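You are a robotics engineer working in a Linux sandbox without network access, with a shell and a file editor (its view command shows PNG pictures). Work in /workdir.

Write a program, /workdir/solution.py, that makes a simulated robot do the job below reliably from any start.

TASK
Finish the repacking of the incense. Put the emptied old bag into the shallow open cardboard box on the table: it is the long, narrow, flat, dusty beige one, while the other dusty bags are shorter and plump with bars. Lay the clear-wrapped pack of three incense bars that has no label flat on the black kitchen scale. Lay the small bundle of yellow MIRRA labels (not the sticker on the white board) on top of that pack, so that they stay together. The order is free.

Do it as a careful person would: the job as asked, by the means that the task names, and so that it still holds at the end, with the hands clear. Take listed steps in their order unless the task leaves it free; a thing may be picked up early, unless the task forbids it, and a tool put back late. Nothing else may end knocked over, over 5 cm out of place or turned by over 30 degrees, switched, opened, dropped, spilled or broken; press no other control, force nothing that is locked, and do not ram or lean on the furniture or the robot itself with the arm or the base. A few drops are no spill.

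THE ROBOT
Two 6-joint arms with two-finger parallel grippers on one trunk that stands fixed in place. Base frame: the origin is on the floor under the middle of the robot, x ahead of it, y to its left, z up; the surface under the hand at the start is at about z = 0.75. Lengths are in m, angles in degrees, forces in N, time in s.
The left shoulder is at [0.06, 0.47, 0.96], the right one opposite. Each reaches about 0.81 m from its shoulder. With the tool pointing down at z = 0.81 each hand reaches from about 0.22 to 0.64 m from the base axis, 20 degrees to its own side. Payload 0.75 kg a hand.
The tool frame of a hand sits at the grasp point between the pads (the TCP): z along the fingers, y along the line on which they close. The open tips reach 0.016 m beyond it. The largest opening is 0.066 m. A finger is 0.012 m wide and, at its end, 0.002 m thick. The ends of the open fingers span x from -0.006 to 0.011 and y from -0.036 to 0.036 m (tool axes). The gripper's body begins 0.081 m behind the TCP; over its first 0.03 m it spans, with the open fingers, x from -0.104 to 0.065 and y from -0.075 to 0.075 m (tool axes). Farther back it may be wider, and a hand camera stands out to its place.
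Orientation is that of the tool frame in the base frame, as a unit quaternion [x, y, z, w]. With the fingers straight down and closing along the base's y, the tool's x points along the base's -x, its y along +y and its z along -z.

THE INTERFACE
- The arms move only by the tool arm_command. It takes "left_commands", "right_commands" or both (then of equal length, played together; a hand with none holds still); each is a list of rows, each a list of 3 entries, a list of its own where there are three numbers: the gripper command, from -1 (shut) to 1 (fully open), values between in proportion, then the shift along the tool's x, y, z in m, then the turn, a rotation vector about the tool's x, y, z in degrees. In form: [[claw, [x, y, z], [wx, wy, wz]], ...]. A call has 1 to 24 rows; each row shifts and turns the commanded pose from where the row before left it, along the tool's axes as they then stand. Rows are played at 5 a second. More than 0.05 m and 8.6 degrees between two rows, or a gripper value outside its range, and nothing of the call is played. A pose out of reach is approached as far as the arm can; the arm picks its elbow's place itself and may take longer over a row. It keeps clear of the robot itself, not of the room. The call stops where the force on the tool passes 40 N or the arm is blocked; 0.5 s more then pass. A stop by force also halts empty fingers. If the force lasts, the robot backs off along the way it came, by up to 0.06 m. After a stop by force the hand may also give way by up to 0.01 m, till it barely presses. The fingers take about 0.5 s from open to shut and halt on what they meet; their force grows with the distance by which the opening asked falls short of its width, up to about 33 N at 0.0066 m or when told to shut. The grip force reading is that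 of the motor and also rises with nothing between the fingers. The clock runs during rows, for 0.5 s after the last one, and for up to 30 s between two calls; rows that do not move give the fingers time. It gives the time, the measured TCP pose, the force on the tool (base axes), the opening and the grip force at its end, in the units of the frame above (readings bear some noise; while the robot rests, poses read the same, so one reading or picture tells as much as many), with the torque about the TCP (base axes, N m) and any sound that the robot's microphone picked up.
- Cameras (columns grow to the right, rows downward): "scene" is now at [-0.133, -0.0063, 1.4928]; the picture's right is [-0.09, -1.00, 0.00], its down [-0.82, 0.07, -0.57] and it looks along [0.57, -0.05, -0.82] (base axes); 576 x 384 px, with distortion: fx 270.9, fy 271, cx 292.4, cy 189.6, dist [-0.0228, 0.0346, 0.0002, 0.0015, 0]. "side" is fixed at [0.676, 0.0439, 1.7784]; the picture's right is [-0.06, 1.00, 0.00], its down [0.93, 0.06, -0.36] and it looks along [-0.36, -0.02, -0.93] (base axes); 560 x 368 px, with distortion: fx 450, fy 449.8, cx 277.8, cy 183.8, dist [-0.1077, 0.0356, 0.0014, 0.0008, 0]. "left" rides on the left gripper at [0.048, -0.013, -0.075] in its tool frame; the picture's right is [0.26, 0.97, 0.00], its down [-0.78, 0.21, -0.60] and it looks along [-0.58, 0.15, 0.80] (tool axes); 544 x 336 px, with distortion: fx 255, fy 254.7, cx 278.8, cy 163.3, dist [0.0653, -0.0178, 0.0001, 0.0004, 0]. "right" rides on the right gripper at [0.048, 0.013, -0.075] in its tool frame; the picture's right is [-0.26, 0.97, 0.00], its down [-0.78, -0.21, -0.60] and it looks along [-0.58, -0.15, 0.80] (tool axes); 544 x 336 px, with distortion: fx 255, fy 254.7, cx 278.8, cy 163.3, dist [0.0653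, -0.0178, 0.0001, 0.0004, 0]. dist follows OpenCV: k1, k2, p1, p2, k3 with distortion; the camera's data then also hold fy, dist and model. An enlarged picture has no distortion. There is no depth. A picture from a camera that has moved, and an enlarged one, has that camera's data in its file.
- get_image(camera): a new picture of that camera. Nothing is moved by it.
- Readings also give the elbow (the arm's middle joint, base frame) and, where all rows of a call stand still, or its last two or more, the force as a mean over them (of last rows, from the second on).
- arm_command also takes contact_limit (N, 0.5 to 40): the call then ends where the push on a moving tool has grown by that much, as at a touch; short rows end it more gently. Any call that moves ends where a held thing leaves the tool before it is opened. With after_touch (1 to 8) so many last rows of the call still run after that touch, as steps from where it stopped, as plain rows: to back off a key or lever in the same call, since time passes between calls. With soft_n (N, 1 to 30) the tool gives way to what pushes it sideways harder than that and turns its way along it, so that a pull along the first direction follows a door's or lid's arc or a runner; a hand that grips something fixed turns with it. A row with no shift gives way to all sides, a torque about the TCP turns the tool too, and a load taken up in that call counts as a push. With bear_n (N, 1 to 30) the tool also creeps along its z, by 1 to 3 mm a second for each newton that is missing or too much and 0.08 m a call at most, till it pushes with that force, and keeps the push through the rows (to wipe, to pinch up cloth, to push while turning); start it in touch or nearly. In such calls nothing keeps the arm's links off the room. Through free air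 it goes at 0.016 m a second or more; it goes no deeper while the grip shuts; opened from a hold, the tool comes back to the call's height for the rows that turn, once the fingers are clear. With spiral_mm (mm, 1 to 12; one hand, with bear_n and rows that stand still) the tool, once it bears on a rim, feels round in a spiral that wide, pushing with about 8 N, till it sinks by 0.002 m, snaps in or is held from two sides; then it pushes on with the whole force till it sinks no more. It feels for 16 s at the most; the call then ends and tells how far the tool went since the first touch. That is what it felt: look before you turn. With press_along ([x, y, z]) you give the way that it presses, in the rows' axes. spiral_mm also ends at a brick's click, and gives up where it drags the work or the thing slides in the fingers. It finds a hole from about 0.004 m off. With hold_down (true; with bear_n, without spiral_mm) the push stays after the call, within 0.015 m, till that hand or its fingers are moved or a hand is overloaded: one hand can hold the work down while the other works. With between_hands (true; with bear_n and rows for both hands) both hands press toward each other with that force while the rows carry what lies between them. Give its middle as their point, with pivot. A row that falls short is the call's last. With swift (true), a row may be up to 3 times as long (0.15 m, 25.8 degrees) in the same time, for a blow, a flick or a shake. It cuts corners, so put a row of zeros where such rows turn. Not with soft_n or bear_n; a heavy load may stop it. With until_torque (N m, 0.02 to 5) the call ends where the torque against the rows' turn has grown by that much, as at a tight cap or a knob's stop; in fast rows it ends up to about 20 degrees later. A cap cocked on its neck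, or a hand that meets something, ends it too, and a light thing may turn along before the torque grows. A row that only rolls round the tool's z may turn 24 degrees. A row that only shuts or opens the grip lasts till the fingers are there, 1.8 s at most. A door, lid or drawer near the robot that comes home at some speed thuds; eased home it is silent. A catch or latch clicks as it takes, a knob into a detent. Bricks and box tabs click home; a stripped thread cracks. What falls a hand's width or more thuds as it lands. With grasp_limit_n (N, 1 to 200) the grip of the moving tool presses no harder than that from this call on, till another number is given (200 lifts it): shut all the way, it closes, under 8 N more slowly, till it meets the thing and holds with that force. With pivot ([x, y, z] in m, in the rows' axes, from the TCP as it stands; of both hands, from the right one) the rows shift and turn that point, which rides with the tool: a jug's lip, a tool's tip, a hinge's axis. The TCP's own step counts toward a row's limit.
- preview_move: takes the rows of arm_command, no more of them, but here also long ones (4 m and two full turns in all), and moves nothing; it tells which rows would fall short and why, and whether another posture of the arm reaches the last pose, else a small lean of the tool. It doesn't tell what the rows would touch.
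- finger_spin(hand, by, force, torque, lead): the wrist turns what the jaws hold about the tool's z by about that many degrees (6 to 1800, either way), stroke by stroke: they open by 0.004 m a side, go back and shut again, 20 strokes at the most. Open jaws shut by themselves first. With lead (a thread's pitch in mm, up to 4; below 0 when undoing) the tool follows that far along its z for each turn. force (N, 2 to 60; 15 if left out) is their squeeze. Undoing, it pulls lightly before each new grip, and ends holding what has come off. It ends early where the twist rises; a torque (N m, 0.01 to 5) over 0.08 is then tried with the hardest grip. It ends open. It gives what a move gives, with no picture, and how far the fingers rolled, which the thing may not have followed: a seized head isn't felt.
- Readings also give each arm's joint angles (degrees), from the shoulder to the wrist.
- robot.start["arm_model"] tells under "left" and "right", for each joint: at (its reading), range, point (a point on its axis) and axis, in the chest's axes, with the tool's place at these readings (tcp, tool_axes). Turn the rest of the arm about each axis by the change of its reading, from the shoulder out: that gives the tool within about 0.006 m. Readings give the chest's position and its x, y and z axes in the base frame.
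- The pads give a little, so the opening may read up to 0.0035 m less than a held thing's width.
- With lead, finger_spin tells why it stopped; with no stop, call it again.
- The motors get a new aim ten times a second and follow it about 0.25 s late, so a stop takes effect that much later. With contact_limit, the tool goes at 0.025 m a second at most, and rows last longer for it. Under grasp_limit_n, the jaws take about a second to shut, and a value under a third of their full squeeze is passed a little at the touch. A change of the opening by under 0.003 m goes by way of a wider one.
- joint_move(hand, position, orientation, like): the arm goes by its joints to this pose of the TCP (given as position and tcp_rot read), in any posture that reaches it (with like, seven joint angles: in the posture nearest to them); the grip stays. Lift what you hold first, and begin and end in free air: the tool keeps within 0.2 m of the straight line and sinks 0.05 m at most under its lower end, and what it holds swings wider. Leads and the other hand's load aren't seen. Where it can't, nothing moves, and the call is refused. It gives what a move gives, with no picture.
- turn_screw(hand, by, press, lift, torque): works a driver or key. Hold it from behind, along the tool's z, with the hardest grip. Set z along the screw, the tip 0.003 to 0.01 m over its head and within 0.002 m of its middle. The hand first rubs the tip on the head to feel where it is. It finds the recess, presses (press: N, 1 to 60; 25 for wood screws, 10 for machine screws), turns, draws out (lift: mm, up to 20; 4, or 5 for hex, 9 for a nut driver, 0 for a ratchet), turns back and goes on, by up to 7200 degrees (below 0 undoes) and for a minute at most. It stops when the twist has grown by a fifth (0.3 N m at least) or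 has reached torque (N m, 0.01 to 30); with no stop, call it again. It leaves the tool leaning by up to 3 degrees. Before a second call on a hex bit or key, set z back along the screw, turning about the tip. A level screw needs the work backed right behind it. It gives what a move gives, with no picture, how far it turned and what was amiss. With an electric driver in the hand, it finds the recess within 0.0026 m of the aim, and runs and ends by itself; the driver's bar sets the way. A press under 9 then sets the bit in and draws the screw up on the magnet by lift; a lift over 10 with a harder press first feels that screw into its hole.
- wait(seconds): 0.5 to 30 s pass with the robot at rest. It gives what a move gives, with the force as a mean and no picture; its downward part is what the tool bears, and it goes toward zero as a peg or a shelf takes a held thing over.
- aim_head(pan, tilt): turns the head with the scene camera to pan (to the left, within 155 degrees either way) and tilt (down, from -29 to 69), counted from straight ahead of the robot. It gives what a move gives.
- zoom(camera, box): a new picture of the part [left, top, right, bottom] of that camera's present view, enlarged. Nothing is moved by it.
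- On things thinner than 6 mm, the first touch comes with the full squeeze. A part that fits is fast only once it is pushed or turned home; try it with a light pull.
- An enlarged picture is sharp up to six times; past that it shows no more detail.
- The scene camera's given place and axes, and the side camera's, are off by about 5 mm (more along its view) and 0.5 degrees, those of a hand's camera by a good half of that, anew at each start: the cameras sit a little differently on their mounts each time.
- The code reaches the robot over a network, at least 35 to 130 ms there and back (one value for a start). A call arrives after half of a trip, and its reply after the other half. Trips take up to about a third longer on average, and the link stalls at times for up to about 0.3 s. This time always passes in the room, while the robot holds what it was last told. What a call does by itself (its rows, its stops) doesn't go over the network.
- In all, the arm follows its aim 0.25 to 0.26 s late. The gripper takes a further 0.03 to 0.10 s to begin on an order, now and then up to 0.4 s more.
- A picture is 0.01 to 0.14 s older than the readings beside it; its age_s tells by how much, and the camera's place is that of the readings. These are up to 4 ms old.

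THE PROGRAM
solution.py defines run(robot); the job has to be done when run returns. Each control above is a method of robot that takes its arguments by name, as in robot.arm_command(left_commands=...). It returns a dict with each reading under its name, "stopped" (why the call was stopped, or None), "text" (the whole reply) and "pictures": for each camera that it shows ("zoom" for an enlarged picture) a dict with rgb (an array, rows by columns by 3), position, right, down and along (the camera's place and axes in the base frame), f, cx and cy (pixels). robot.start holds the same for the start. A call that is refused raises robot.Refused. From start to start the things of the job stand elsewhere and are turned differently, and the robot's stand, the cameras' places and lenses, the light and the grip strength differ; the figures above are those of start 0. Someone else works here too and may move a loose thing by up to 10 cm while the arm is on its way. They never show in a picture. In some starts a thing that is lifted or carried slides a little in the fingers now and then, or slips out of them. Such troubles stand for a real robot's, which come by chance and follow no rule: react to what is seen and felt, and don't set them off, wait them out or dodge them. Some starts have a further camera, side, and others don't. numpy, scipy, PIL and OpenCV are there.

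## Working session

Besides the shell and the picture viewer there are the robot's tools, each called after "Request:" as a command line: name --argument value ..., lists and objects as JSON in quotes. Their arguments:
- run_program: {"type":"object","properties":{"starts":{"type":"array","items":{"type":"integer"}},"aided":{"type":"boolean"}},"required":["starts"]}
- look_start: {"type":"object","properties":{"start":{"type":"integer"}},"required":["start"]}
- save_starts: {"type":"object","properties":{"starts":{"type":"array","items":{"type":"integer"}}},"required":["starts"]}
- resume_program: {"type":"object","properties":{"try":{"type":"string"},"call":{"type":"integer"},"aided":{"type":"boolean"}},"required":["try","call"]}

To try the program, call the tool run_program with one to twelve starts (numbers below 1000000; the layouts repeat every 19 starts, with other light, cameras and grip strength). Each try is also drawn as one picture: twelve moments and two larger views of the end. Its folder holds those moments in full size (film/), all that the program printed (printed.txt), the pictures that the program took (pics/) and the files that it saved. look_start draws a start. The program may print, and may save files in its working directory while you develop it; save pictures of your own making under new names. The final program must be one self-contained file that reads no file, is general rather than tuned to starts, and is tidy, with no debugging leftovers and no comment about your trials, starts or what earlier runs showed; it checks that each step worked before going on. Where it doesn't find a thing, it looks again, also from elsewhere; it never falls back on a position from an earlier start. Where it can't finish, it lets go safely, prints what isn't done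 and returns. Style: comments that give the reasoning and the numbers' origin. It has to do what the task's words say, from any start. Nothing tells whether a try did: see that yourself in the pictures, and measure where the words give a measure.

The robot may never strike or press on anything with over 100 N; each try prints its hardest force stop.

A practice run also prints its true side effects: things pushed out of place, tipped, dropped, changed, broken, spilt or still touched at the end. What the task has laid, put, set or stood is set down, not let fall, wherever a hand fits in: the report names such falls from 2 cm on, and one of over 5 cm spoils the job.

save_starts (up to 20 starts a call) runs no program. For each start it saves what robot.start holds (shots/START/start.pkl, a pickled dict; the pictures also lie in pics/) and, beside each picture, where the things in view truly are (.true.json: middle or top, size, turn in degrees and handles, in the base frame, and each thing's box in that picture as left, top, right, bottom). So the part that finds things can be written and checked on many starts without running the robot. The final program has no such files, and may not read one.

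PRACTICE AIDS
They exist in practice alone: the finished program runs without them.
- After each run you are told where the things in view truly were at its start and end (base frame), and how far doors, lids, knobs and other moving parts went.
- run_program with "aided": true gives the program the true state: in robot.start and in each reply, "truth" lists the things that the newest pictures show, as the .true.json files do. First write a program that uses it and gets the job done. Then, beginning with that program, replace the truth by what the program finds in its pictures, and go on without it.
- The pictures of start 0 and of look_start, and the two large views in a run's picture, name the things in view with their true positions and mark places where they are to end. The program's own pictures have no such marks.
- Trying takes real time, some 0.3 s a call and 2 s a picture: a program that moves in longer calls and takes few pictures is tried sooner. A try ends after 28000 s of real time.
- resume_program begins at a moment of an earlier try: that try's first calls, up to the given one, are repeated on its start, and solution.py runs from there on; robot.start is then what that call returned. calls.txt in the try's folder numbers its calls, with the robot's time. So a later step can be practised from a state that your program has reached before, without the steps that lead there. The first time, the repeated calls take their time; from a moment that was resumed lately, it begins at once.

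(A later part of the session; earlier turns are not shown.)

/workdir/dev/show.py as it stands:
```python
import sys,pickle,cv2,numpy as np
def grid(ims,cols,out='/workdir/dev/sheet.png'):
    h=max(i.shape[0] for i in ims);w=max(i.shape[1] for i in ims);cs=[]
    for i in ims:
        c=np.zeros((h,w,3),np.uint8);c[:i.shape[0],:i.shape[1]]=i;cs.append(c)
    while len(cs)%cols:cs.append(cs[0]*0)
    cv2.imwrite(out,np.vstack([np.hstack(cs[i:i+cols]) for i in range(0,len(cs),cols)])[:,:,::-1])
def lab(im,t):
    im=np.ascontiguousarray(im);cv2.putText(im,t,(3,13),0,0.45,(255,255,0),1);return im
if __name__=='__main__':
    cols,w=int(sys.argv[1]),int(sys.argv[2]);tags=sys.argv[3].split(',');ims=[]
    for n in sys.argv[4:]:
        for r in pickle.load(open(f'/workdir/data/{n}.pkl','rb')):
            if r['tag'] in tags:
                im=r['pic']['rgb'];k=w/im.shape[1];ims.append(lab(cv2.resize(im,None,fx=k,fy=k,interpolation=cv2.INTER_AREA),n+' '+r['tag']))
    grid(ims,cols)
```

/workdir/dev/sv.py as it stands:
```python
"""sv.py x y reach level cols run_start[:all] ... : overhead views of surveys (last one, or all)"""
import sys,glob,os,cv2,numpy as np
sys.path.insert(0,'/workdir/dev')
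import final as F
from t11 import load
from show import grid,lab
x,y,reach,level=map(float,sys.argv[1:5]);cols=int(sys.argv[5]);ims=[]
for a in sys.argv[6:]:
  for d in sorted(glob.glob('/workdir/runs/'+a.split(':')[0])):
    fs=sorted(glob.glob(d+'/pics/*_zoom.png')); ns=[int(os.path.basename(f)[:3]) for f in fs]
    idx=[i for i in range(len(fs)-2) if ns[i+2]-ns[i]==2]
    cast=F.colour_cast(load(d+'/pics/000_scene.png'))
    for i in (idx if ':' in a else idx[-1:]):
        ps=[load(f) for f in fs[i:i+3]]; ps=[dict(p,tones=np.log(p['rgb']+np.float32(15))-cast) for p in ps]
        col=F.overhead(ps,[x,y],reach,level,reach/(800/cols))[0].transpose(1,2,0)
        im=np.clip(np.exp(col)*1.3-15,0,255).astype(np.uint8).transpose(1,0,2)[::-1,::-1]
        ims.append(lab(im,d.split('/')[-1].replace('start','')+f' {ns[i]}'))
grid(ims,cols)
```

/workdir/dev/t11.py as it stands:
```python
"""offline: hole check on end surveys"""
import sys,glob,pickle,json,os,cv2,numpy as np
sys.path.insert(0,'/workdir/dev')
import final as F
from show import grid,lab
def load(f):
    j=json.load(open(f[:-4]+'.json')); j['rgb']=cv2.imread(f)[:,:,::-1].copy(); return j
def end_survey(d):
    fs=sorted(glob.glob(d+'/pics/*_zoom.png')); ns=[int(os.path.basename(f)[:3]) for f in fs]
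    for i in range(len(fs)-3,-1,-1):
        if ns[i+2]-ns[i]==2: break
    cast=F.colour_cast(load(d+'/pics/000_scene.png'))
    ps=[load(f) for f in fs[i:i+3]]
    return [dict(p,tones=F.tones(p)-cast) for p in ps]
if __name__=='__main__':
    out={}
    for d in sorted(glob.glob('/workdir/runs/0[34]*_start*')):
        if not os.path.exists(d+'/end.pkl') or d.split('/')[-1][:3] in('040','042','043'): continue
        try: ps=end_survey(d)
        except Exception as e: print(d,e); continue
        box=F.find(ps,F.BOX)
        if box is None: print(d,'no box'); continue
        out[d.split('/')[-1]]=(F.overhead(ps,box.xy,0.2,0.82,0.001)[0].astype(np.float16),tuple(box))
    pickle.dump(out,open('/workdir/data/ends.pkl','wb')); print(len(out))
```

View /workdir/dev/sheet.png

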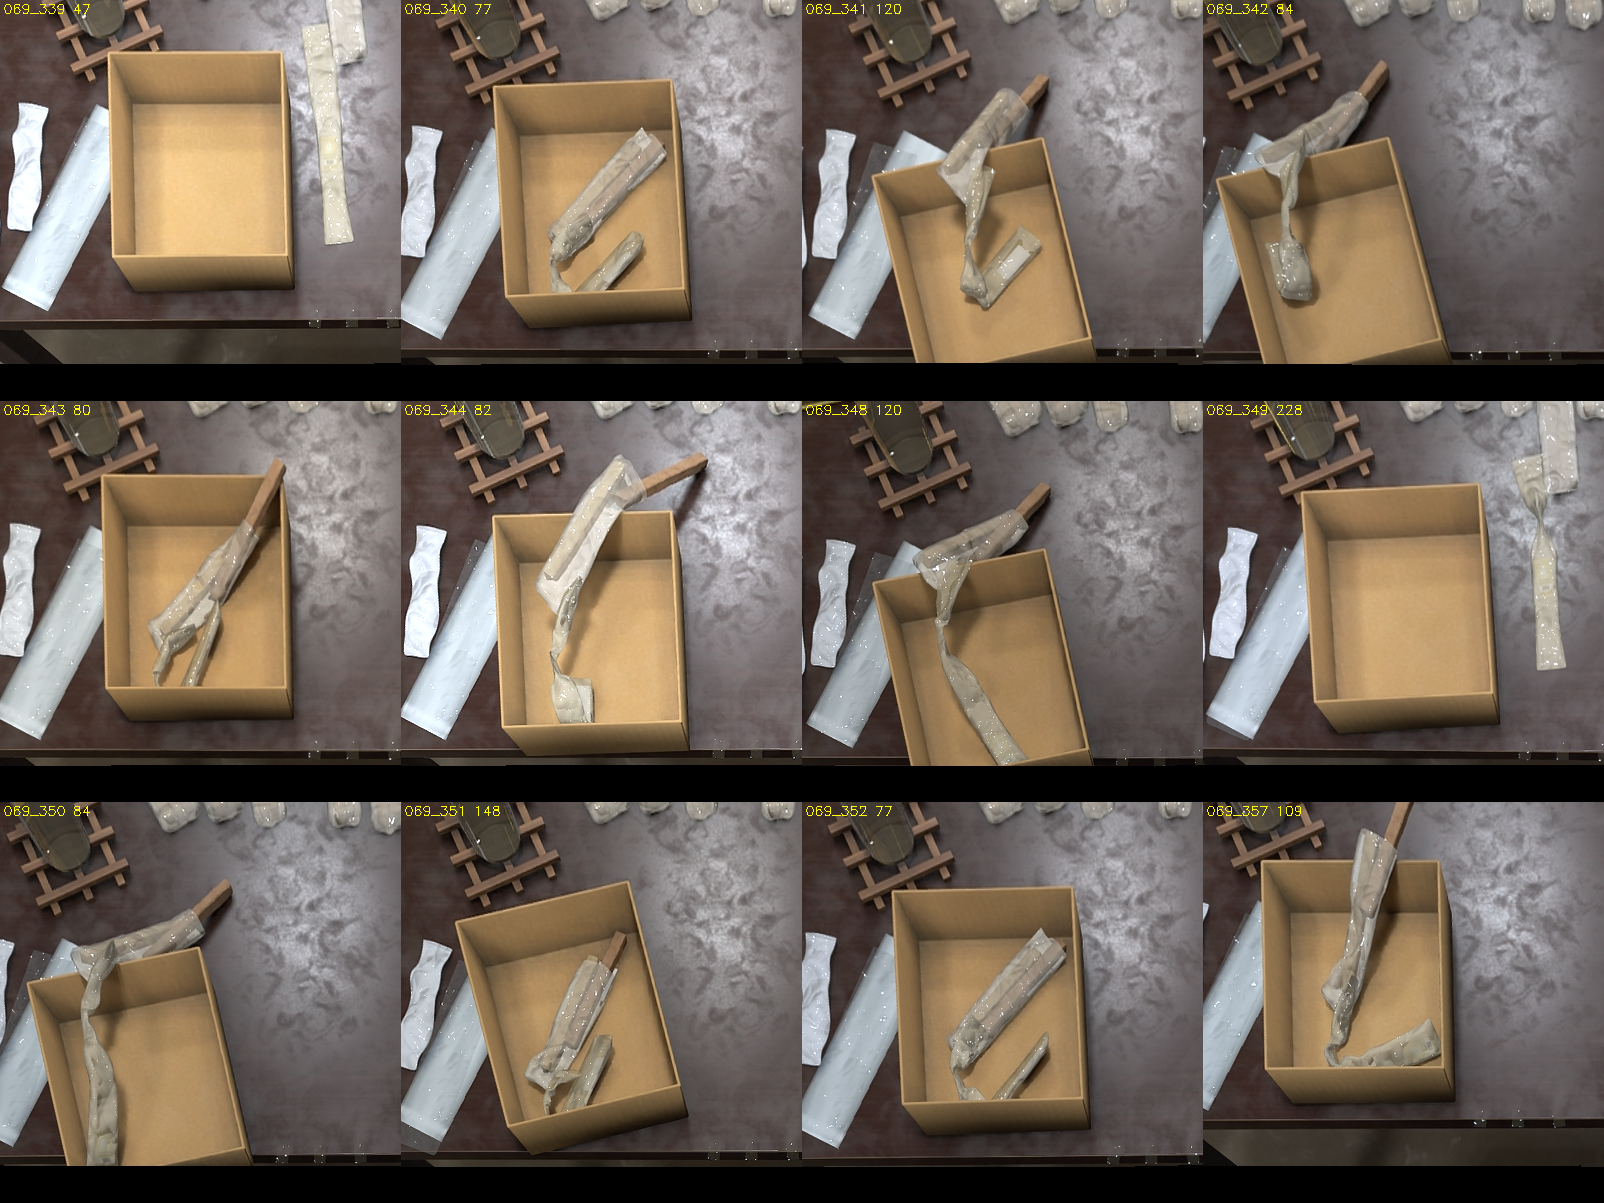

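Request:
run_program --starts '[360,361,362,363,364,365]'

```text
start 360: the program ran to its end; ended at 84 s after 65 calls; force stops 0; side effects: none; picture: runs/070_start360/film.png
truly, at the start (base frame, m): empty dusty bag middle [0.504, 0.066, 0.756]; order box top [0.418, 0.226, 0.756], turned -89.0 degrees; unlabelled incense pack middle [0.35, -0.104, 0.756], turned 110.0 degrees; kitchen scale pan top [0.468, -0.3, 0.768], turned -90.0 degrees; bundle of mirra labels middle [0.619, -0.182, 0.755], turned 106.0 degrees; kitchen scale tare button middle [0.364, -0.355, 0.769], slid to -0.0 (shut 0.0, open 0.002); open order box middle [0.418, 0.226, 0.787], turned -89.0 degrees; kitchen scale middle [0.45, -0.3, 0.759], turned -90.0 degrees; label slip middle [0.479, 0.065, 0.751], its own corners [[0.455, 0.074, 0.751], [0.456, 0.053, 0.751], [0.504, 0.057, 0.751], [0.502, 0.077, 0.751]], 100% lying open; packing tape roll middle [0.387, -0.471, 0.774], turned -90.0 degrees
truly, at the end (base frame, m): empty dusty bag middle [0.335, 0.254, 0.776]; order box top [0.412, 0.231, 0.756], turned -87.0 degrees; unlabelled incense pack middle [0.476, -0.304, 0.774], turned 150.0 degrees; kitchen scale pan top [0.468, -0.3, 0.768], turned -90.0 degrees; bundle of mirra labels middle [0.472, -0.31, 0.785], turned 150.0 degrees; packing tape roll middle [0.387, -0.471, 0.774], turned -90.0 degrees; kitchen scale tare button middle [0.364, -0.355, 0.769], slid to -0.0 (shut 0.0, open 0.002); new cellophane bag middle [0.399, 0.428, 0.755]; sealed bundle of cellophane bags middle [0.404, 0.421, 0.752], its own corners [[0.294, 0.518, 0.753], [0.262, 0.456, 0.753], [0.514, 0.325, 0.752], [0.547, 0.387, 0.753]], 100% lying open; crumpled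 empty bag middle [0.398, 0.552, 0.762]; crumpled empty bag middle [0.459, 0.482, 0.757]; kitchen scale middle [0.45, -0.3, 0.759], turned -90.0 degrees; open order box middle [0.412, 0.23, 0.787], turned -87.0 degrees; dusty pino bag middle [0.447, 0.238, 0.773]; pino incense bar middle [0.453, 0.243, 0.771], turned 42.0 degrees; mobile phone middle [0.525, -0.565, 0.754], turned -82.0 degrees
truly, parts that move: kitchen scale tare button slides from 0 (shut) to 2 (open) mm: -0 at the start, -0 to -0 on the way, -0 at the end
All three steps are done.
Out of place: the full bag that clung to the empty one has been dragged along.

start 361: the program ran to its end; ended at 172 s after 129 calls; force stops 3, the hardest at 40 N; side effects: none; picture: runs/070_start361/film.png
truly, at the start (base frame, m): empty dusty bag middle [0.504, 0.117, 0.756]; order box top [0.418, 0.276, 0.756], turned -89.0 degrees; unlabelled incense pack middle [0.353, -0.04, 0.756], turned 58.0 degrees; kitchen scale pan top [0.468, -0.25, 0.768], turned -90.0 degrees; bundle of mirra labels middle [0.555, -0.006, 0.755], turned 30.0 degrees; open order box middle [0.418, 0.276, 0.787], turned -89.0 degrees; label slip middle [0.479, 0.115, 0.751], its own corners [[0.455, 0.124, 0.751], [0.456, 0.103, 0.751], [0.504, 0.107, 0.751], [0.502, 0.128, 0.751]], 100% lying open; kitchen scale tare button middle [0.364, -0.305, 0.769], slid to -0.0 (shut 0.0, open 0.002); kitchen scale middle [0.45, -0.25, 0.759], turned -90.0 degrees; sealed bundle of cellophane bags middle [0.404, 0.471, 0.752], its own corners [[0.294, 0.568, 0.753], [0.261, 0.506, 0.753], [0.514, 0.375, 0.752], [0.547, 0.437, 0.753]], 100% lying open; packing tape roll middle [0.387, -0.421, 0.774], turned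 -90.0 degrees; new cellophane bag middle [0.399, 0.477, 0.755]
truly, at the end (base frame, m): empty dusty bag middle [0.394, 0.376, 0.82]; order box top [0.345, 0.304, 0.757], turned -77.0 degrees; unlabelled incense pack middle [0.473, -0.241, 0.774], turned 150.0 degrees; kitchen scale pan top [0.467, -0.254, 0.768], turned -88.0 degrees; bundle of mirra labels middle [0.471, -0.245, 0.785], turned 61.0 degrees; label slip middle [0.307, 0.35, 0.783], its own corners [[0.283, 0.358, 0.778], [0.295, 0.357, 0.761], [0.332, 0.342, 0.788], [0.32, 0.343, 0.805]], 34% lying open; packing tape roll middle [0.387, -0.421, 0.774], turned -90.0 degrees; new cellophane bag middle [0.398, 0.488, 0.755]; open order box middle [0.345, 0.303, 0.788], turned -77.0 degrees; sealed bundle of cellophane bags middle [0.404, 0.471, 0.752], its own corners [[0.294, 0.568, 0.753], [0.261, 0.506, 0.753], [0.514, 0.375, 0.753], [0.547, 0.437, 0.753]], 100% lying open; kitchen scale tare button middle [0.365, -0.313, 0.769], slid to -0.0 (shut 0.0, open 0.002); crumpled empty bag middle [0.398, 0.603, 0.762]; crumpled empty bag middle [0.458, 0.533, 0.756]; dusty pino bag middle [0.524, 0.355, 0.777]; pino incense bar middle [0.528, 0.36, 0.772], turned -142.0 degrees; new cellophane bag middle [0.438, -0.625, 0.75]
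truly, parts that move: kitchen scale tare button slides from 0 (shut) to 2 (open) mm: -0 at the start, -0 to -0 on the way, -0 at the end
Trouble in laying the pack on the scale: stopped in row 15 (right hand): the held thing left the tool; the commanded pose is now the measured one
Trouble in laying the pack on the scale: stopped in row 9 (right hand): the held thing left the tool; the commanded pose is now the measured one
Trouble in putting the empty bag into the box: it lies across the rim, where a new pinch would drag the box along
Trouble in putting the empty bag into the box: it lies across the rim, where a new pinch would drag the box along
Trouble in putting the empty bag into the box: it lies across the rim, where a new pinch would drag the box along
Trouble in putting the empty bag into the box: it lies across the rim, where a new pinch would drag the box along
Trouble in putting the empty bag into the box: it lies across the rim, where a new pinch would drag the box along
Not done: putting the empty bag into the box.
Out of place: the full bag that clung to the empty one has been dragged along.

start 362: the program ran to its end; ended at 83 s after 65 calls; force stops 0; side effects: none; picture: runs/070_start362/film.png
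truly, at the start (base frame, m): empty dusty bag middle [0.504, 0.066, 0.756]; order box top [0.418, 0.226, 0.756], turned -89.0 degrees; unlabelled incense pack middle [0.436, -0.121, 0.756], turned 84.0 degrees; kitchen scale pan top [0.468, -0.3, 0.768], turned -90.0 degrees; bundle of mirra labels middle [0.474, 0.001, 0.755], turned 24.0 degrees; open order box middle [0.418, 0.226, 0.787], turned -89.0 degrees; label slip middle [0.479, 0.065, 0.751], its own corners [[0.455, 0.074, 0.751], [0.456, 0.053, 0.751], [0.504, 0.057, 0.751], [0.502, 0.077, 0.751]], 100% lying open; kitchen scale tare button middle [0.364, -0.355, 0.769], slid to -0.0 (shut 0.0, open 0.002); kitchen scale middle [0.45, -0.3, 0.759], turned -90.0 degrees
truly, at the end (base frame, m): empty dusty bag middle [0.35, 0.251, 0.778]; order box top [0.409, 0.23, 0.756], turned -88.0 degrees; unlabelled incense pack middle [0.459, -0.299, 0.774], turned 150.0 degrees; kitchen scale pan top [0.467, -0.3, 0.768], turned -90.0 degrees; bundle of mirra labels middle [0.455, -0.313, 0.785], turned 59.0 degrees; packing tape roll middle [0.387, -0.471, 0.774], turned -90.0 degrees; kitchen scale tare button middle [0.363, -0.355, 0.769], slid to -0.0 (shut 0.0, open 0.002); new cellophane bag middle [0.399, 0.428, 0.755]; sealed bundle of cellophane bags middle [0.404, 0.421, 0.752], its own corners [[0.294, 0.518, 0.753], [0.262, 0.456, 0.753], [0.514, 0.325, 0.752], [0.547, 0.386, 0.753]], 100% lying open; crumpled empty bag middle [0.398, 0.552, 0.762]; crumpled empty bag middle [0.459, 0.482, 0.757]; kitchen scale middle [0.449, -0.3, 0.759], turned -90.0 degrees; open order box middle [0.409, 0.229, 0.787], turned -88.0 degrees; dusty pino bag middle [0.447, 0.234, 0.775]; pino incense bar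 middle [0.458, 0.23, 0.775], turned 44.0 degrees; label slip middle [0.383, 0.194, 0.768], its own corners [[0.401, 0.178, 0.758], [0.403, 0.181, 0.778], [0.365, 0.21, 0.778], [0.363, 0.207, 0.757]], 36% lying open
truly, parts that move: kitchen scale tare button slides from 0 (shut) to 2 (open) mm: -0 at the start, -0 to -0 on the way, -0 at the end
All three steps are done.
Out of place: the full bag that clung to the empty one has been dragged along.

start 363: the program ran to its end; ended at 118 s after 92 calls; force stops 2, the hardest at 40 N; side effects: none; picture: runs/070_start363/film.png
truly, at the start (base frame, m): empty dusty bag middle [0.504, 0.067, 0.756]; order box top [0.418, 0.226, 0.756], turned -89.0 degrees; unlabelled incense pack middle [0.474, -0.092, 0.756], turned -91.0 degrees; kitchen scale pan top [0.468, -0.3, 0.768], turned -90.0 degrees; bundle of mirra labels middle [0.502, 0.008, 0.755], turned -103.0 degrees; open order box middle [0.418, 0.226, 0.787], turned -89.0 degrees; label slip middle [0.479, 0.065, 0.751], its own corners [[0.455, 0.074, 0.751], [0.456, 0.053, 0.751], [0.504, 0.057, 0.751], [0.502, 0.078, 0.751]], 100% lying open; kitchen scale tare button middle [0.364, -0.355, 0.769], slid to -0.0 (shut 0.0, open 0.002); kitchen scale middle [0.45, -0.3, 0.759], turned -90.0 degrees
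truly, at the end (base frame, m): empty dusty bag middle [0.408, 0.366, 0.812]; order box top [0.342, 0.252, 0.756], turned -80.0 degrees; unlabelled incense pack middle [0.466, -0.286, 0.774], turned -23.0 degrees; kitchen scale pan top [0.467, -0.3, 0.768], turned -90.0 degrees; bundle of mirra labels middle [0.47, -0.275, 0.785], turned -114.0 degrees; packing tape roll middle [0.387, -0.471, 0.774], turned -90.0 degrees; label slip middle [0.349, 0.329, 0.784], its own corners [[0.334, 0.336, 0.764], [0.351, 0.326, 0.758], [0.364, 0.322, 0.804], [0.347, 0.331, 0.81]], 18% lying open; kitchen scale tare button middle [0.363, -0.355, 0.769], slid to -0.0 (shut 0.0, open 0.002); new cellophane bag middle [0.4, 0.435, 0.755]; sealed bundle of cellophane bags middle [0.404, 0.421, 0.752], its own corners [[0.294, 0.518, 0.753], [0.261, 0.456, 0.753], [0.514, 0.325, 0.752], [0.547, 0.387, 0.753]], 100% lying open; crumpled empty bag middle [0.398, 0.553, 0.762]; crumpled empty bag middle [0.459, 0.483, 0.756]; open order box middle [0.342, 0.252, 0.787], turned -80.0 degrees; kitchen scale middle [0.449, -0.3, 0.759], turned -90.0 degrees; dusty pino bag middle [0.513, 0.312, 0.766]; mobile phone middle [0.525, -0.565, 0.754], turned -82.0 degrees
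truly, parts that move: kitchen scale tare button slides from 0 (shut) to 2 (open) mm: -0 at the start, -0 to -0 on the way, -0 at the end
Trouble in putting the empty bag into the box: it lies across the rim, where a new pinch would drag the box along
Trouble in putting the empty bag into the box: it lies across the rim, where a new pinch would drag the box along
Trouble in putting the empty bag into the box: it lies across the rim, where a new pinch would drag the box along
Trouble in putting the empty bag into the box: it lies across the rim, where a new pinch would drag the box along
Trouble in putting the empty bag into the box: it lies across the rim, where a new pinch would drag the box along
Not done: putting the empty bag into the box.
Out of place: the full bag that clung to the empty one has been dragged along.

start 364: the program ran to its end; ended at 98 s after 74 calls; force stops 1, the hardest at 40 N; side effects: none; picture: runs/070_start364/film.png
truly, at the start (base frame, m): empty dusty bag middle [0.504, 0.066, 0.756]; order box top [0.418, 0.226, 0.756], turned -89.0 degrees; unlabelled incense pack middle [0.358, -0.106, 0.756], turned 160.0 degrees; kitchen scale pan top [0.468, -0.3, 0.768], turned -90.0 degrees; bundle of mirra labels middle [0.52, -0.014, 0.755], turned -54.0 degrees; tape strip middle [0.25, 0.086, 0.75], turned -96.0 degrees; open order box middle [0.418, 0.226, 0.787], turned -89.0 degrees; label slip middle [0.479, 0.065, 0.751], its own corners [[0.455, 0.074, 0.751], [0.456, 0.053, 0.751], [0.504, 0.057, 0.751], [0.502, 0.077, 0.751]], 100% lying open; kitchen scale tare button middle [0.364, -0.355, 0.769], slid to -0.0 (shut 0.0, open 0.002); kitchen scale middle [0.45, -0.3, 0.759], turned -90.0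 degrees
truly, at the end (base frame, m): empty dusty bag middle [0.342, 0.237, 0.777]; order box top [0.413, 0.231, 0.756], turned -87.0 degrees; unlabelled incense pack middle [0.453, -0.292, 0.774], turned 150.0 degrees; kitchen scale pan top [0.468, -0.3, 0.768], turned -90.0 degrees; bundle of mirra labels middle [0.446, -0.299, 0.785], turned -30.0 degrees; packing tape roll middle [0.387, -0.471, 0.774], turned -90.0 degrees; new cellophane bag middle [0.399, 0.428, 0.755]; kitchen scale tare button middle [0.364, -0.355, 0.769], slid to -0.0 (shut 0.0, open 0.002); sealed bundle of cellophane bags middle [0.404, 0.421, 0.752], its own corners [[0.294, 0.518, 0.753], [0.262, 0.456, 0.753], [0.514, 0.325, 0.752], [0.547, 0.387, 0.753]], 100% lying open; crumpled empty bag middle [0.398, 0.552, 0.762]; crumpled empty bag middle [0.459, 0.482, 0.757]; kitchen scale middle [0.45, -0.3, 0.759], turned -90.0 degrees; open order box middle [0.413, 0.23, 0.787], turned -87.0 degrees; dusty pino bag middle [0.448, 0.239, 0.775]; pino incense bar middle [0.455, 0.243, 0.773], turned 45.0 degrees; mobile phone middle [0.525, -0.565, 0.754], turned -82.0 degrees
truly, parts that move: kitchen scale tare button slides from 0 (shut) to 2 (open) mm: -0 at the start, -0 to -0 on the way, -0 at the end
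All three steps are done.
Out of place: the full bag that clung to the empty one has been dragged along.

start 365: the program ran to its end; ended at 80 s after 64 calls; force stops 0; side effects: none; picture: runs/070_start365/film.png
truly, at the start (base frame, m): empty dusty bag middle [0.504, 0.066, 0.756]; order box top [0.418, 0.226, 0.756], turned -89.0 degrees; unlabelled incense pack middle [0.351, -0.067, 0.756], turned 65.0 degrees; kitchen scale pan top [0.468, -0.3, 0.768], turned -90.0 degrees; bundle of mirra labels middle [0.513, -0.093, 0.755], turned 91.0 degrees; open order box middle [0.418, 0.226, 0.787], turned -89.0 degrees; kitchen scale tare button middle [0.364, -0.355, 0.769], slid to -0.0 (shut 0.0, open 0.002); label slip middle [0.479, 0.065, 0.751], its own corners [[0.455, 0.074, 0.751], [0.456, 0.053, 0.751], [0.504, 0.057, 0.751], [0.502, 0.077, 0.751]], 100% lying open; kitchen scale middle [0.45, -0.3, 0.759], turned -90.0 degrees; packing tape roll middle [0.387, -0.471, 0.774], turned -90.0 degrees
truly, at the end (base frame, m): empty dusty bag middle [0.346, 0.245, 0.776]; order box top [0.41, 0.23, 0.756], turned -88.0 degrees; unlabelled incense pack middle [0.466, -0.303, 0.774], turned 151.0 degrees; kitchen scale pan top [0.468, -0.3, 0.768], turned -90.0 degrees; bundle of mirra labels middle [0.46, -0.315, 0.785], turned 151.0 degrees; packing tape roll middle [0.387, -0.471, 0.774], turned -90.0 degrees; kitchen scale tare button middle [0.364, -0.355, 0.769], slid to -0.0 (shut 0.0, open 0.002); new cellophane bag middle [0.399, 0.427, 0.755]; sealed bundle of cellophane bags middle [0.404, 0.421, 0.752], its own corners [[0.294, 0.518, 0.753], [0.262, 0.456, 0.753], [0.514, 0.325, 0.752], [0.547, 0.387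, 0.753]], 100% lying open; crumpled empty bag middle [0.398, 0.552, 0.762]; crumpled empty bag middle [0.459, 0.482, 0.757]; kitchen scale middle [0.45, -0.3, 0.759], turned -90.0 degrees; open order box middle [0.41, 0.229, 0.787], turned -88.0 degrees; dusty pino bag middle [0.449, 0.239, 0.776]; pino incense bar middle [0.46, 0.237, 0.775], turned 43.0 degrees; mobile phone middle [0.525, -0.565, 0.754], turned -82.0 degrees
truly, parts that move: kitchen scale tare button slides from 0 (shut) to 2 (open) mm: -0 at the start, -0 to -0 on the way, -0 at the end
All three steps are done.
Out of place: the full bag that clung to the empty one has been dragged along.
```

```bash
cd /workdir/dev; cmp ../solution.py ../runs/070_start360/solution.py && echo identical; python sv.py 0.45 0.24 0.27 0.757 6 '070_start*'; cp sheet.png a.png; python sv.py 0.47 -0.28 0.17 0.78 6 '070_start*'; python -c "
import cv2,numpy as np
a,b=cv2.imread('a.png'),cv2.imread('sheet.png'); w=min(a.shape[1],b.shape[1]); cv2.imwrite('sheet.png',np.vstack([a[:,:w],b[:,:w]]))"
```

```text
identical
```

View /workdir/dev/sheet.png

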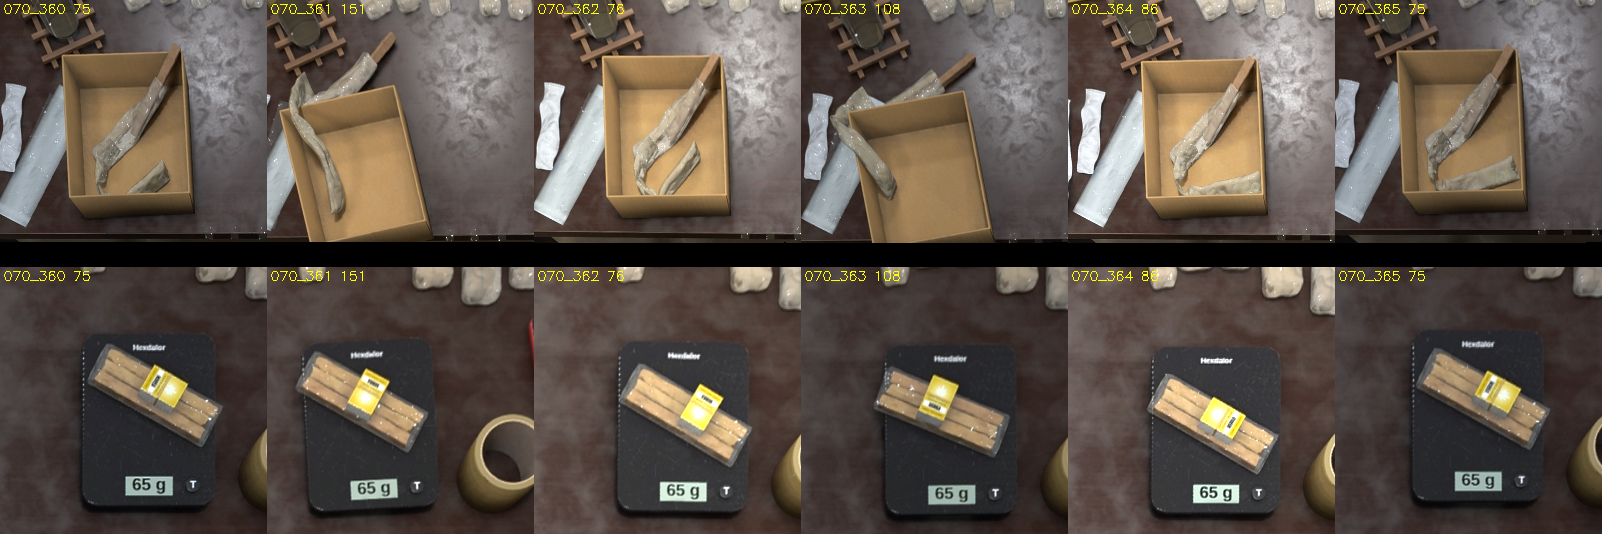

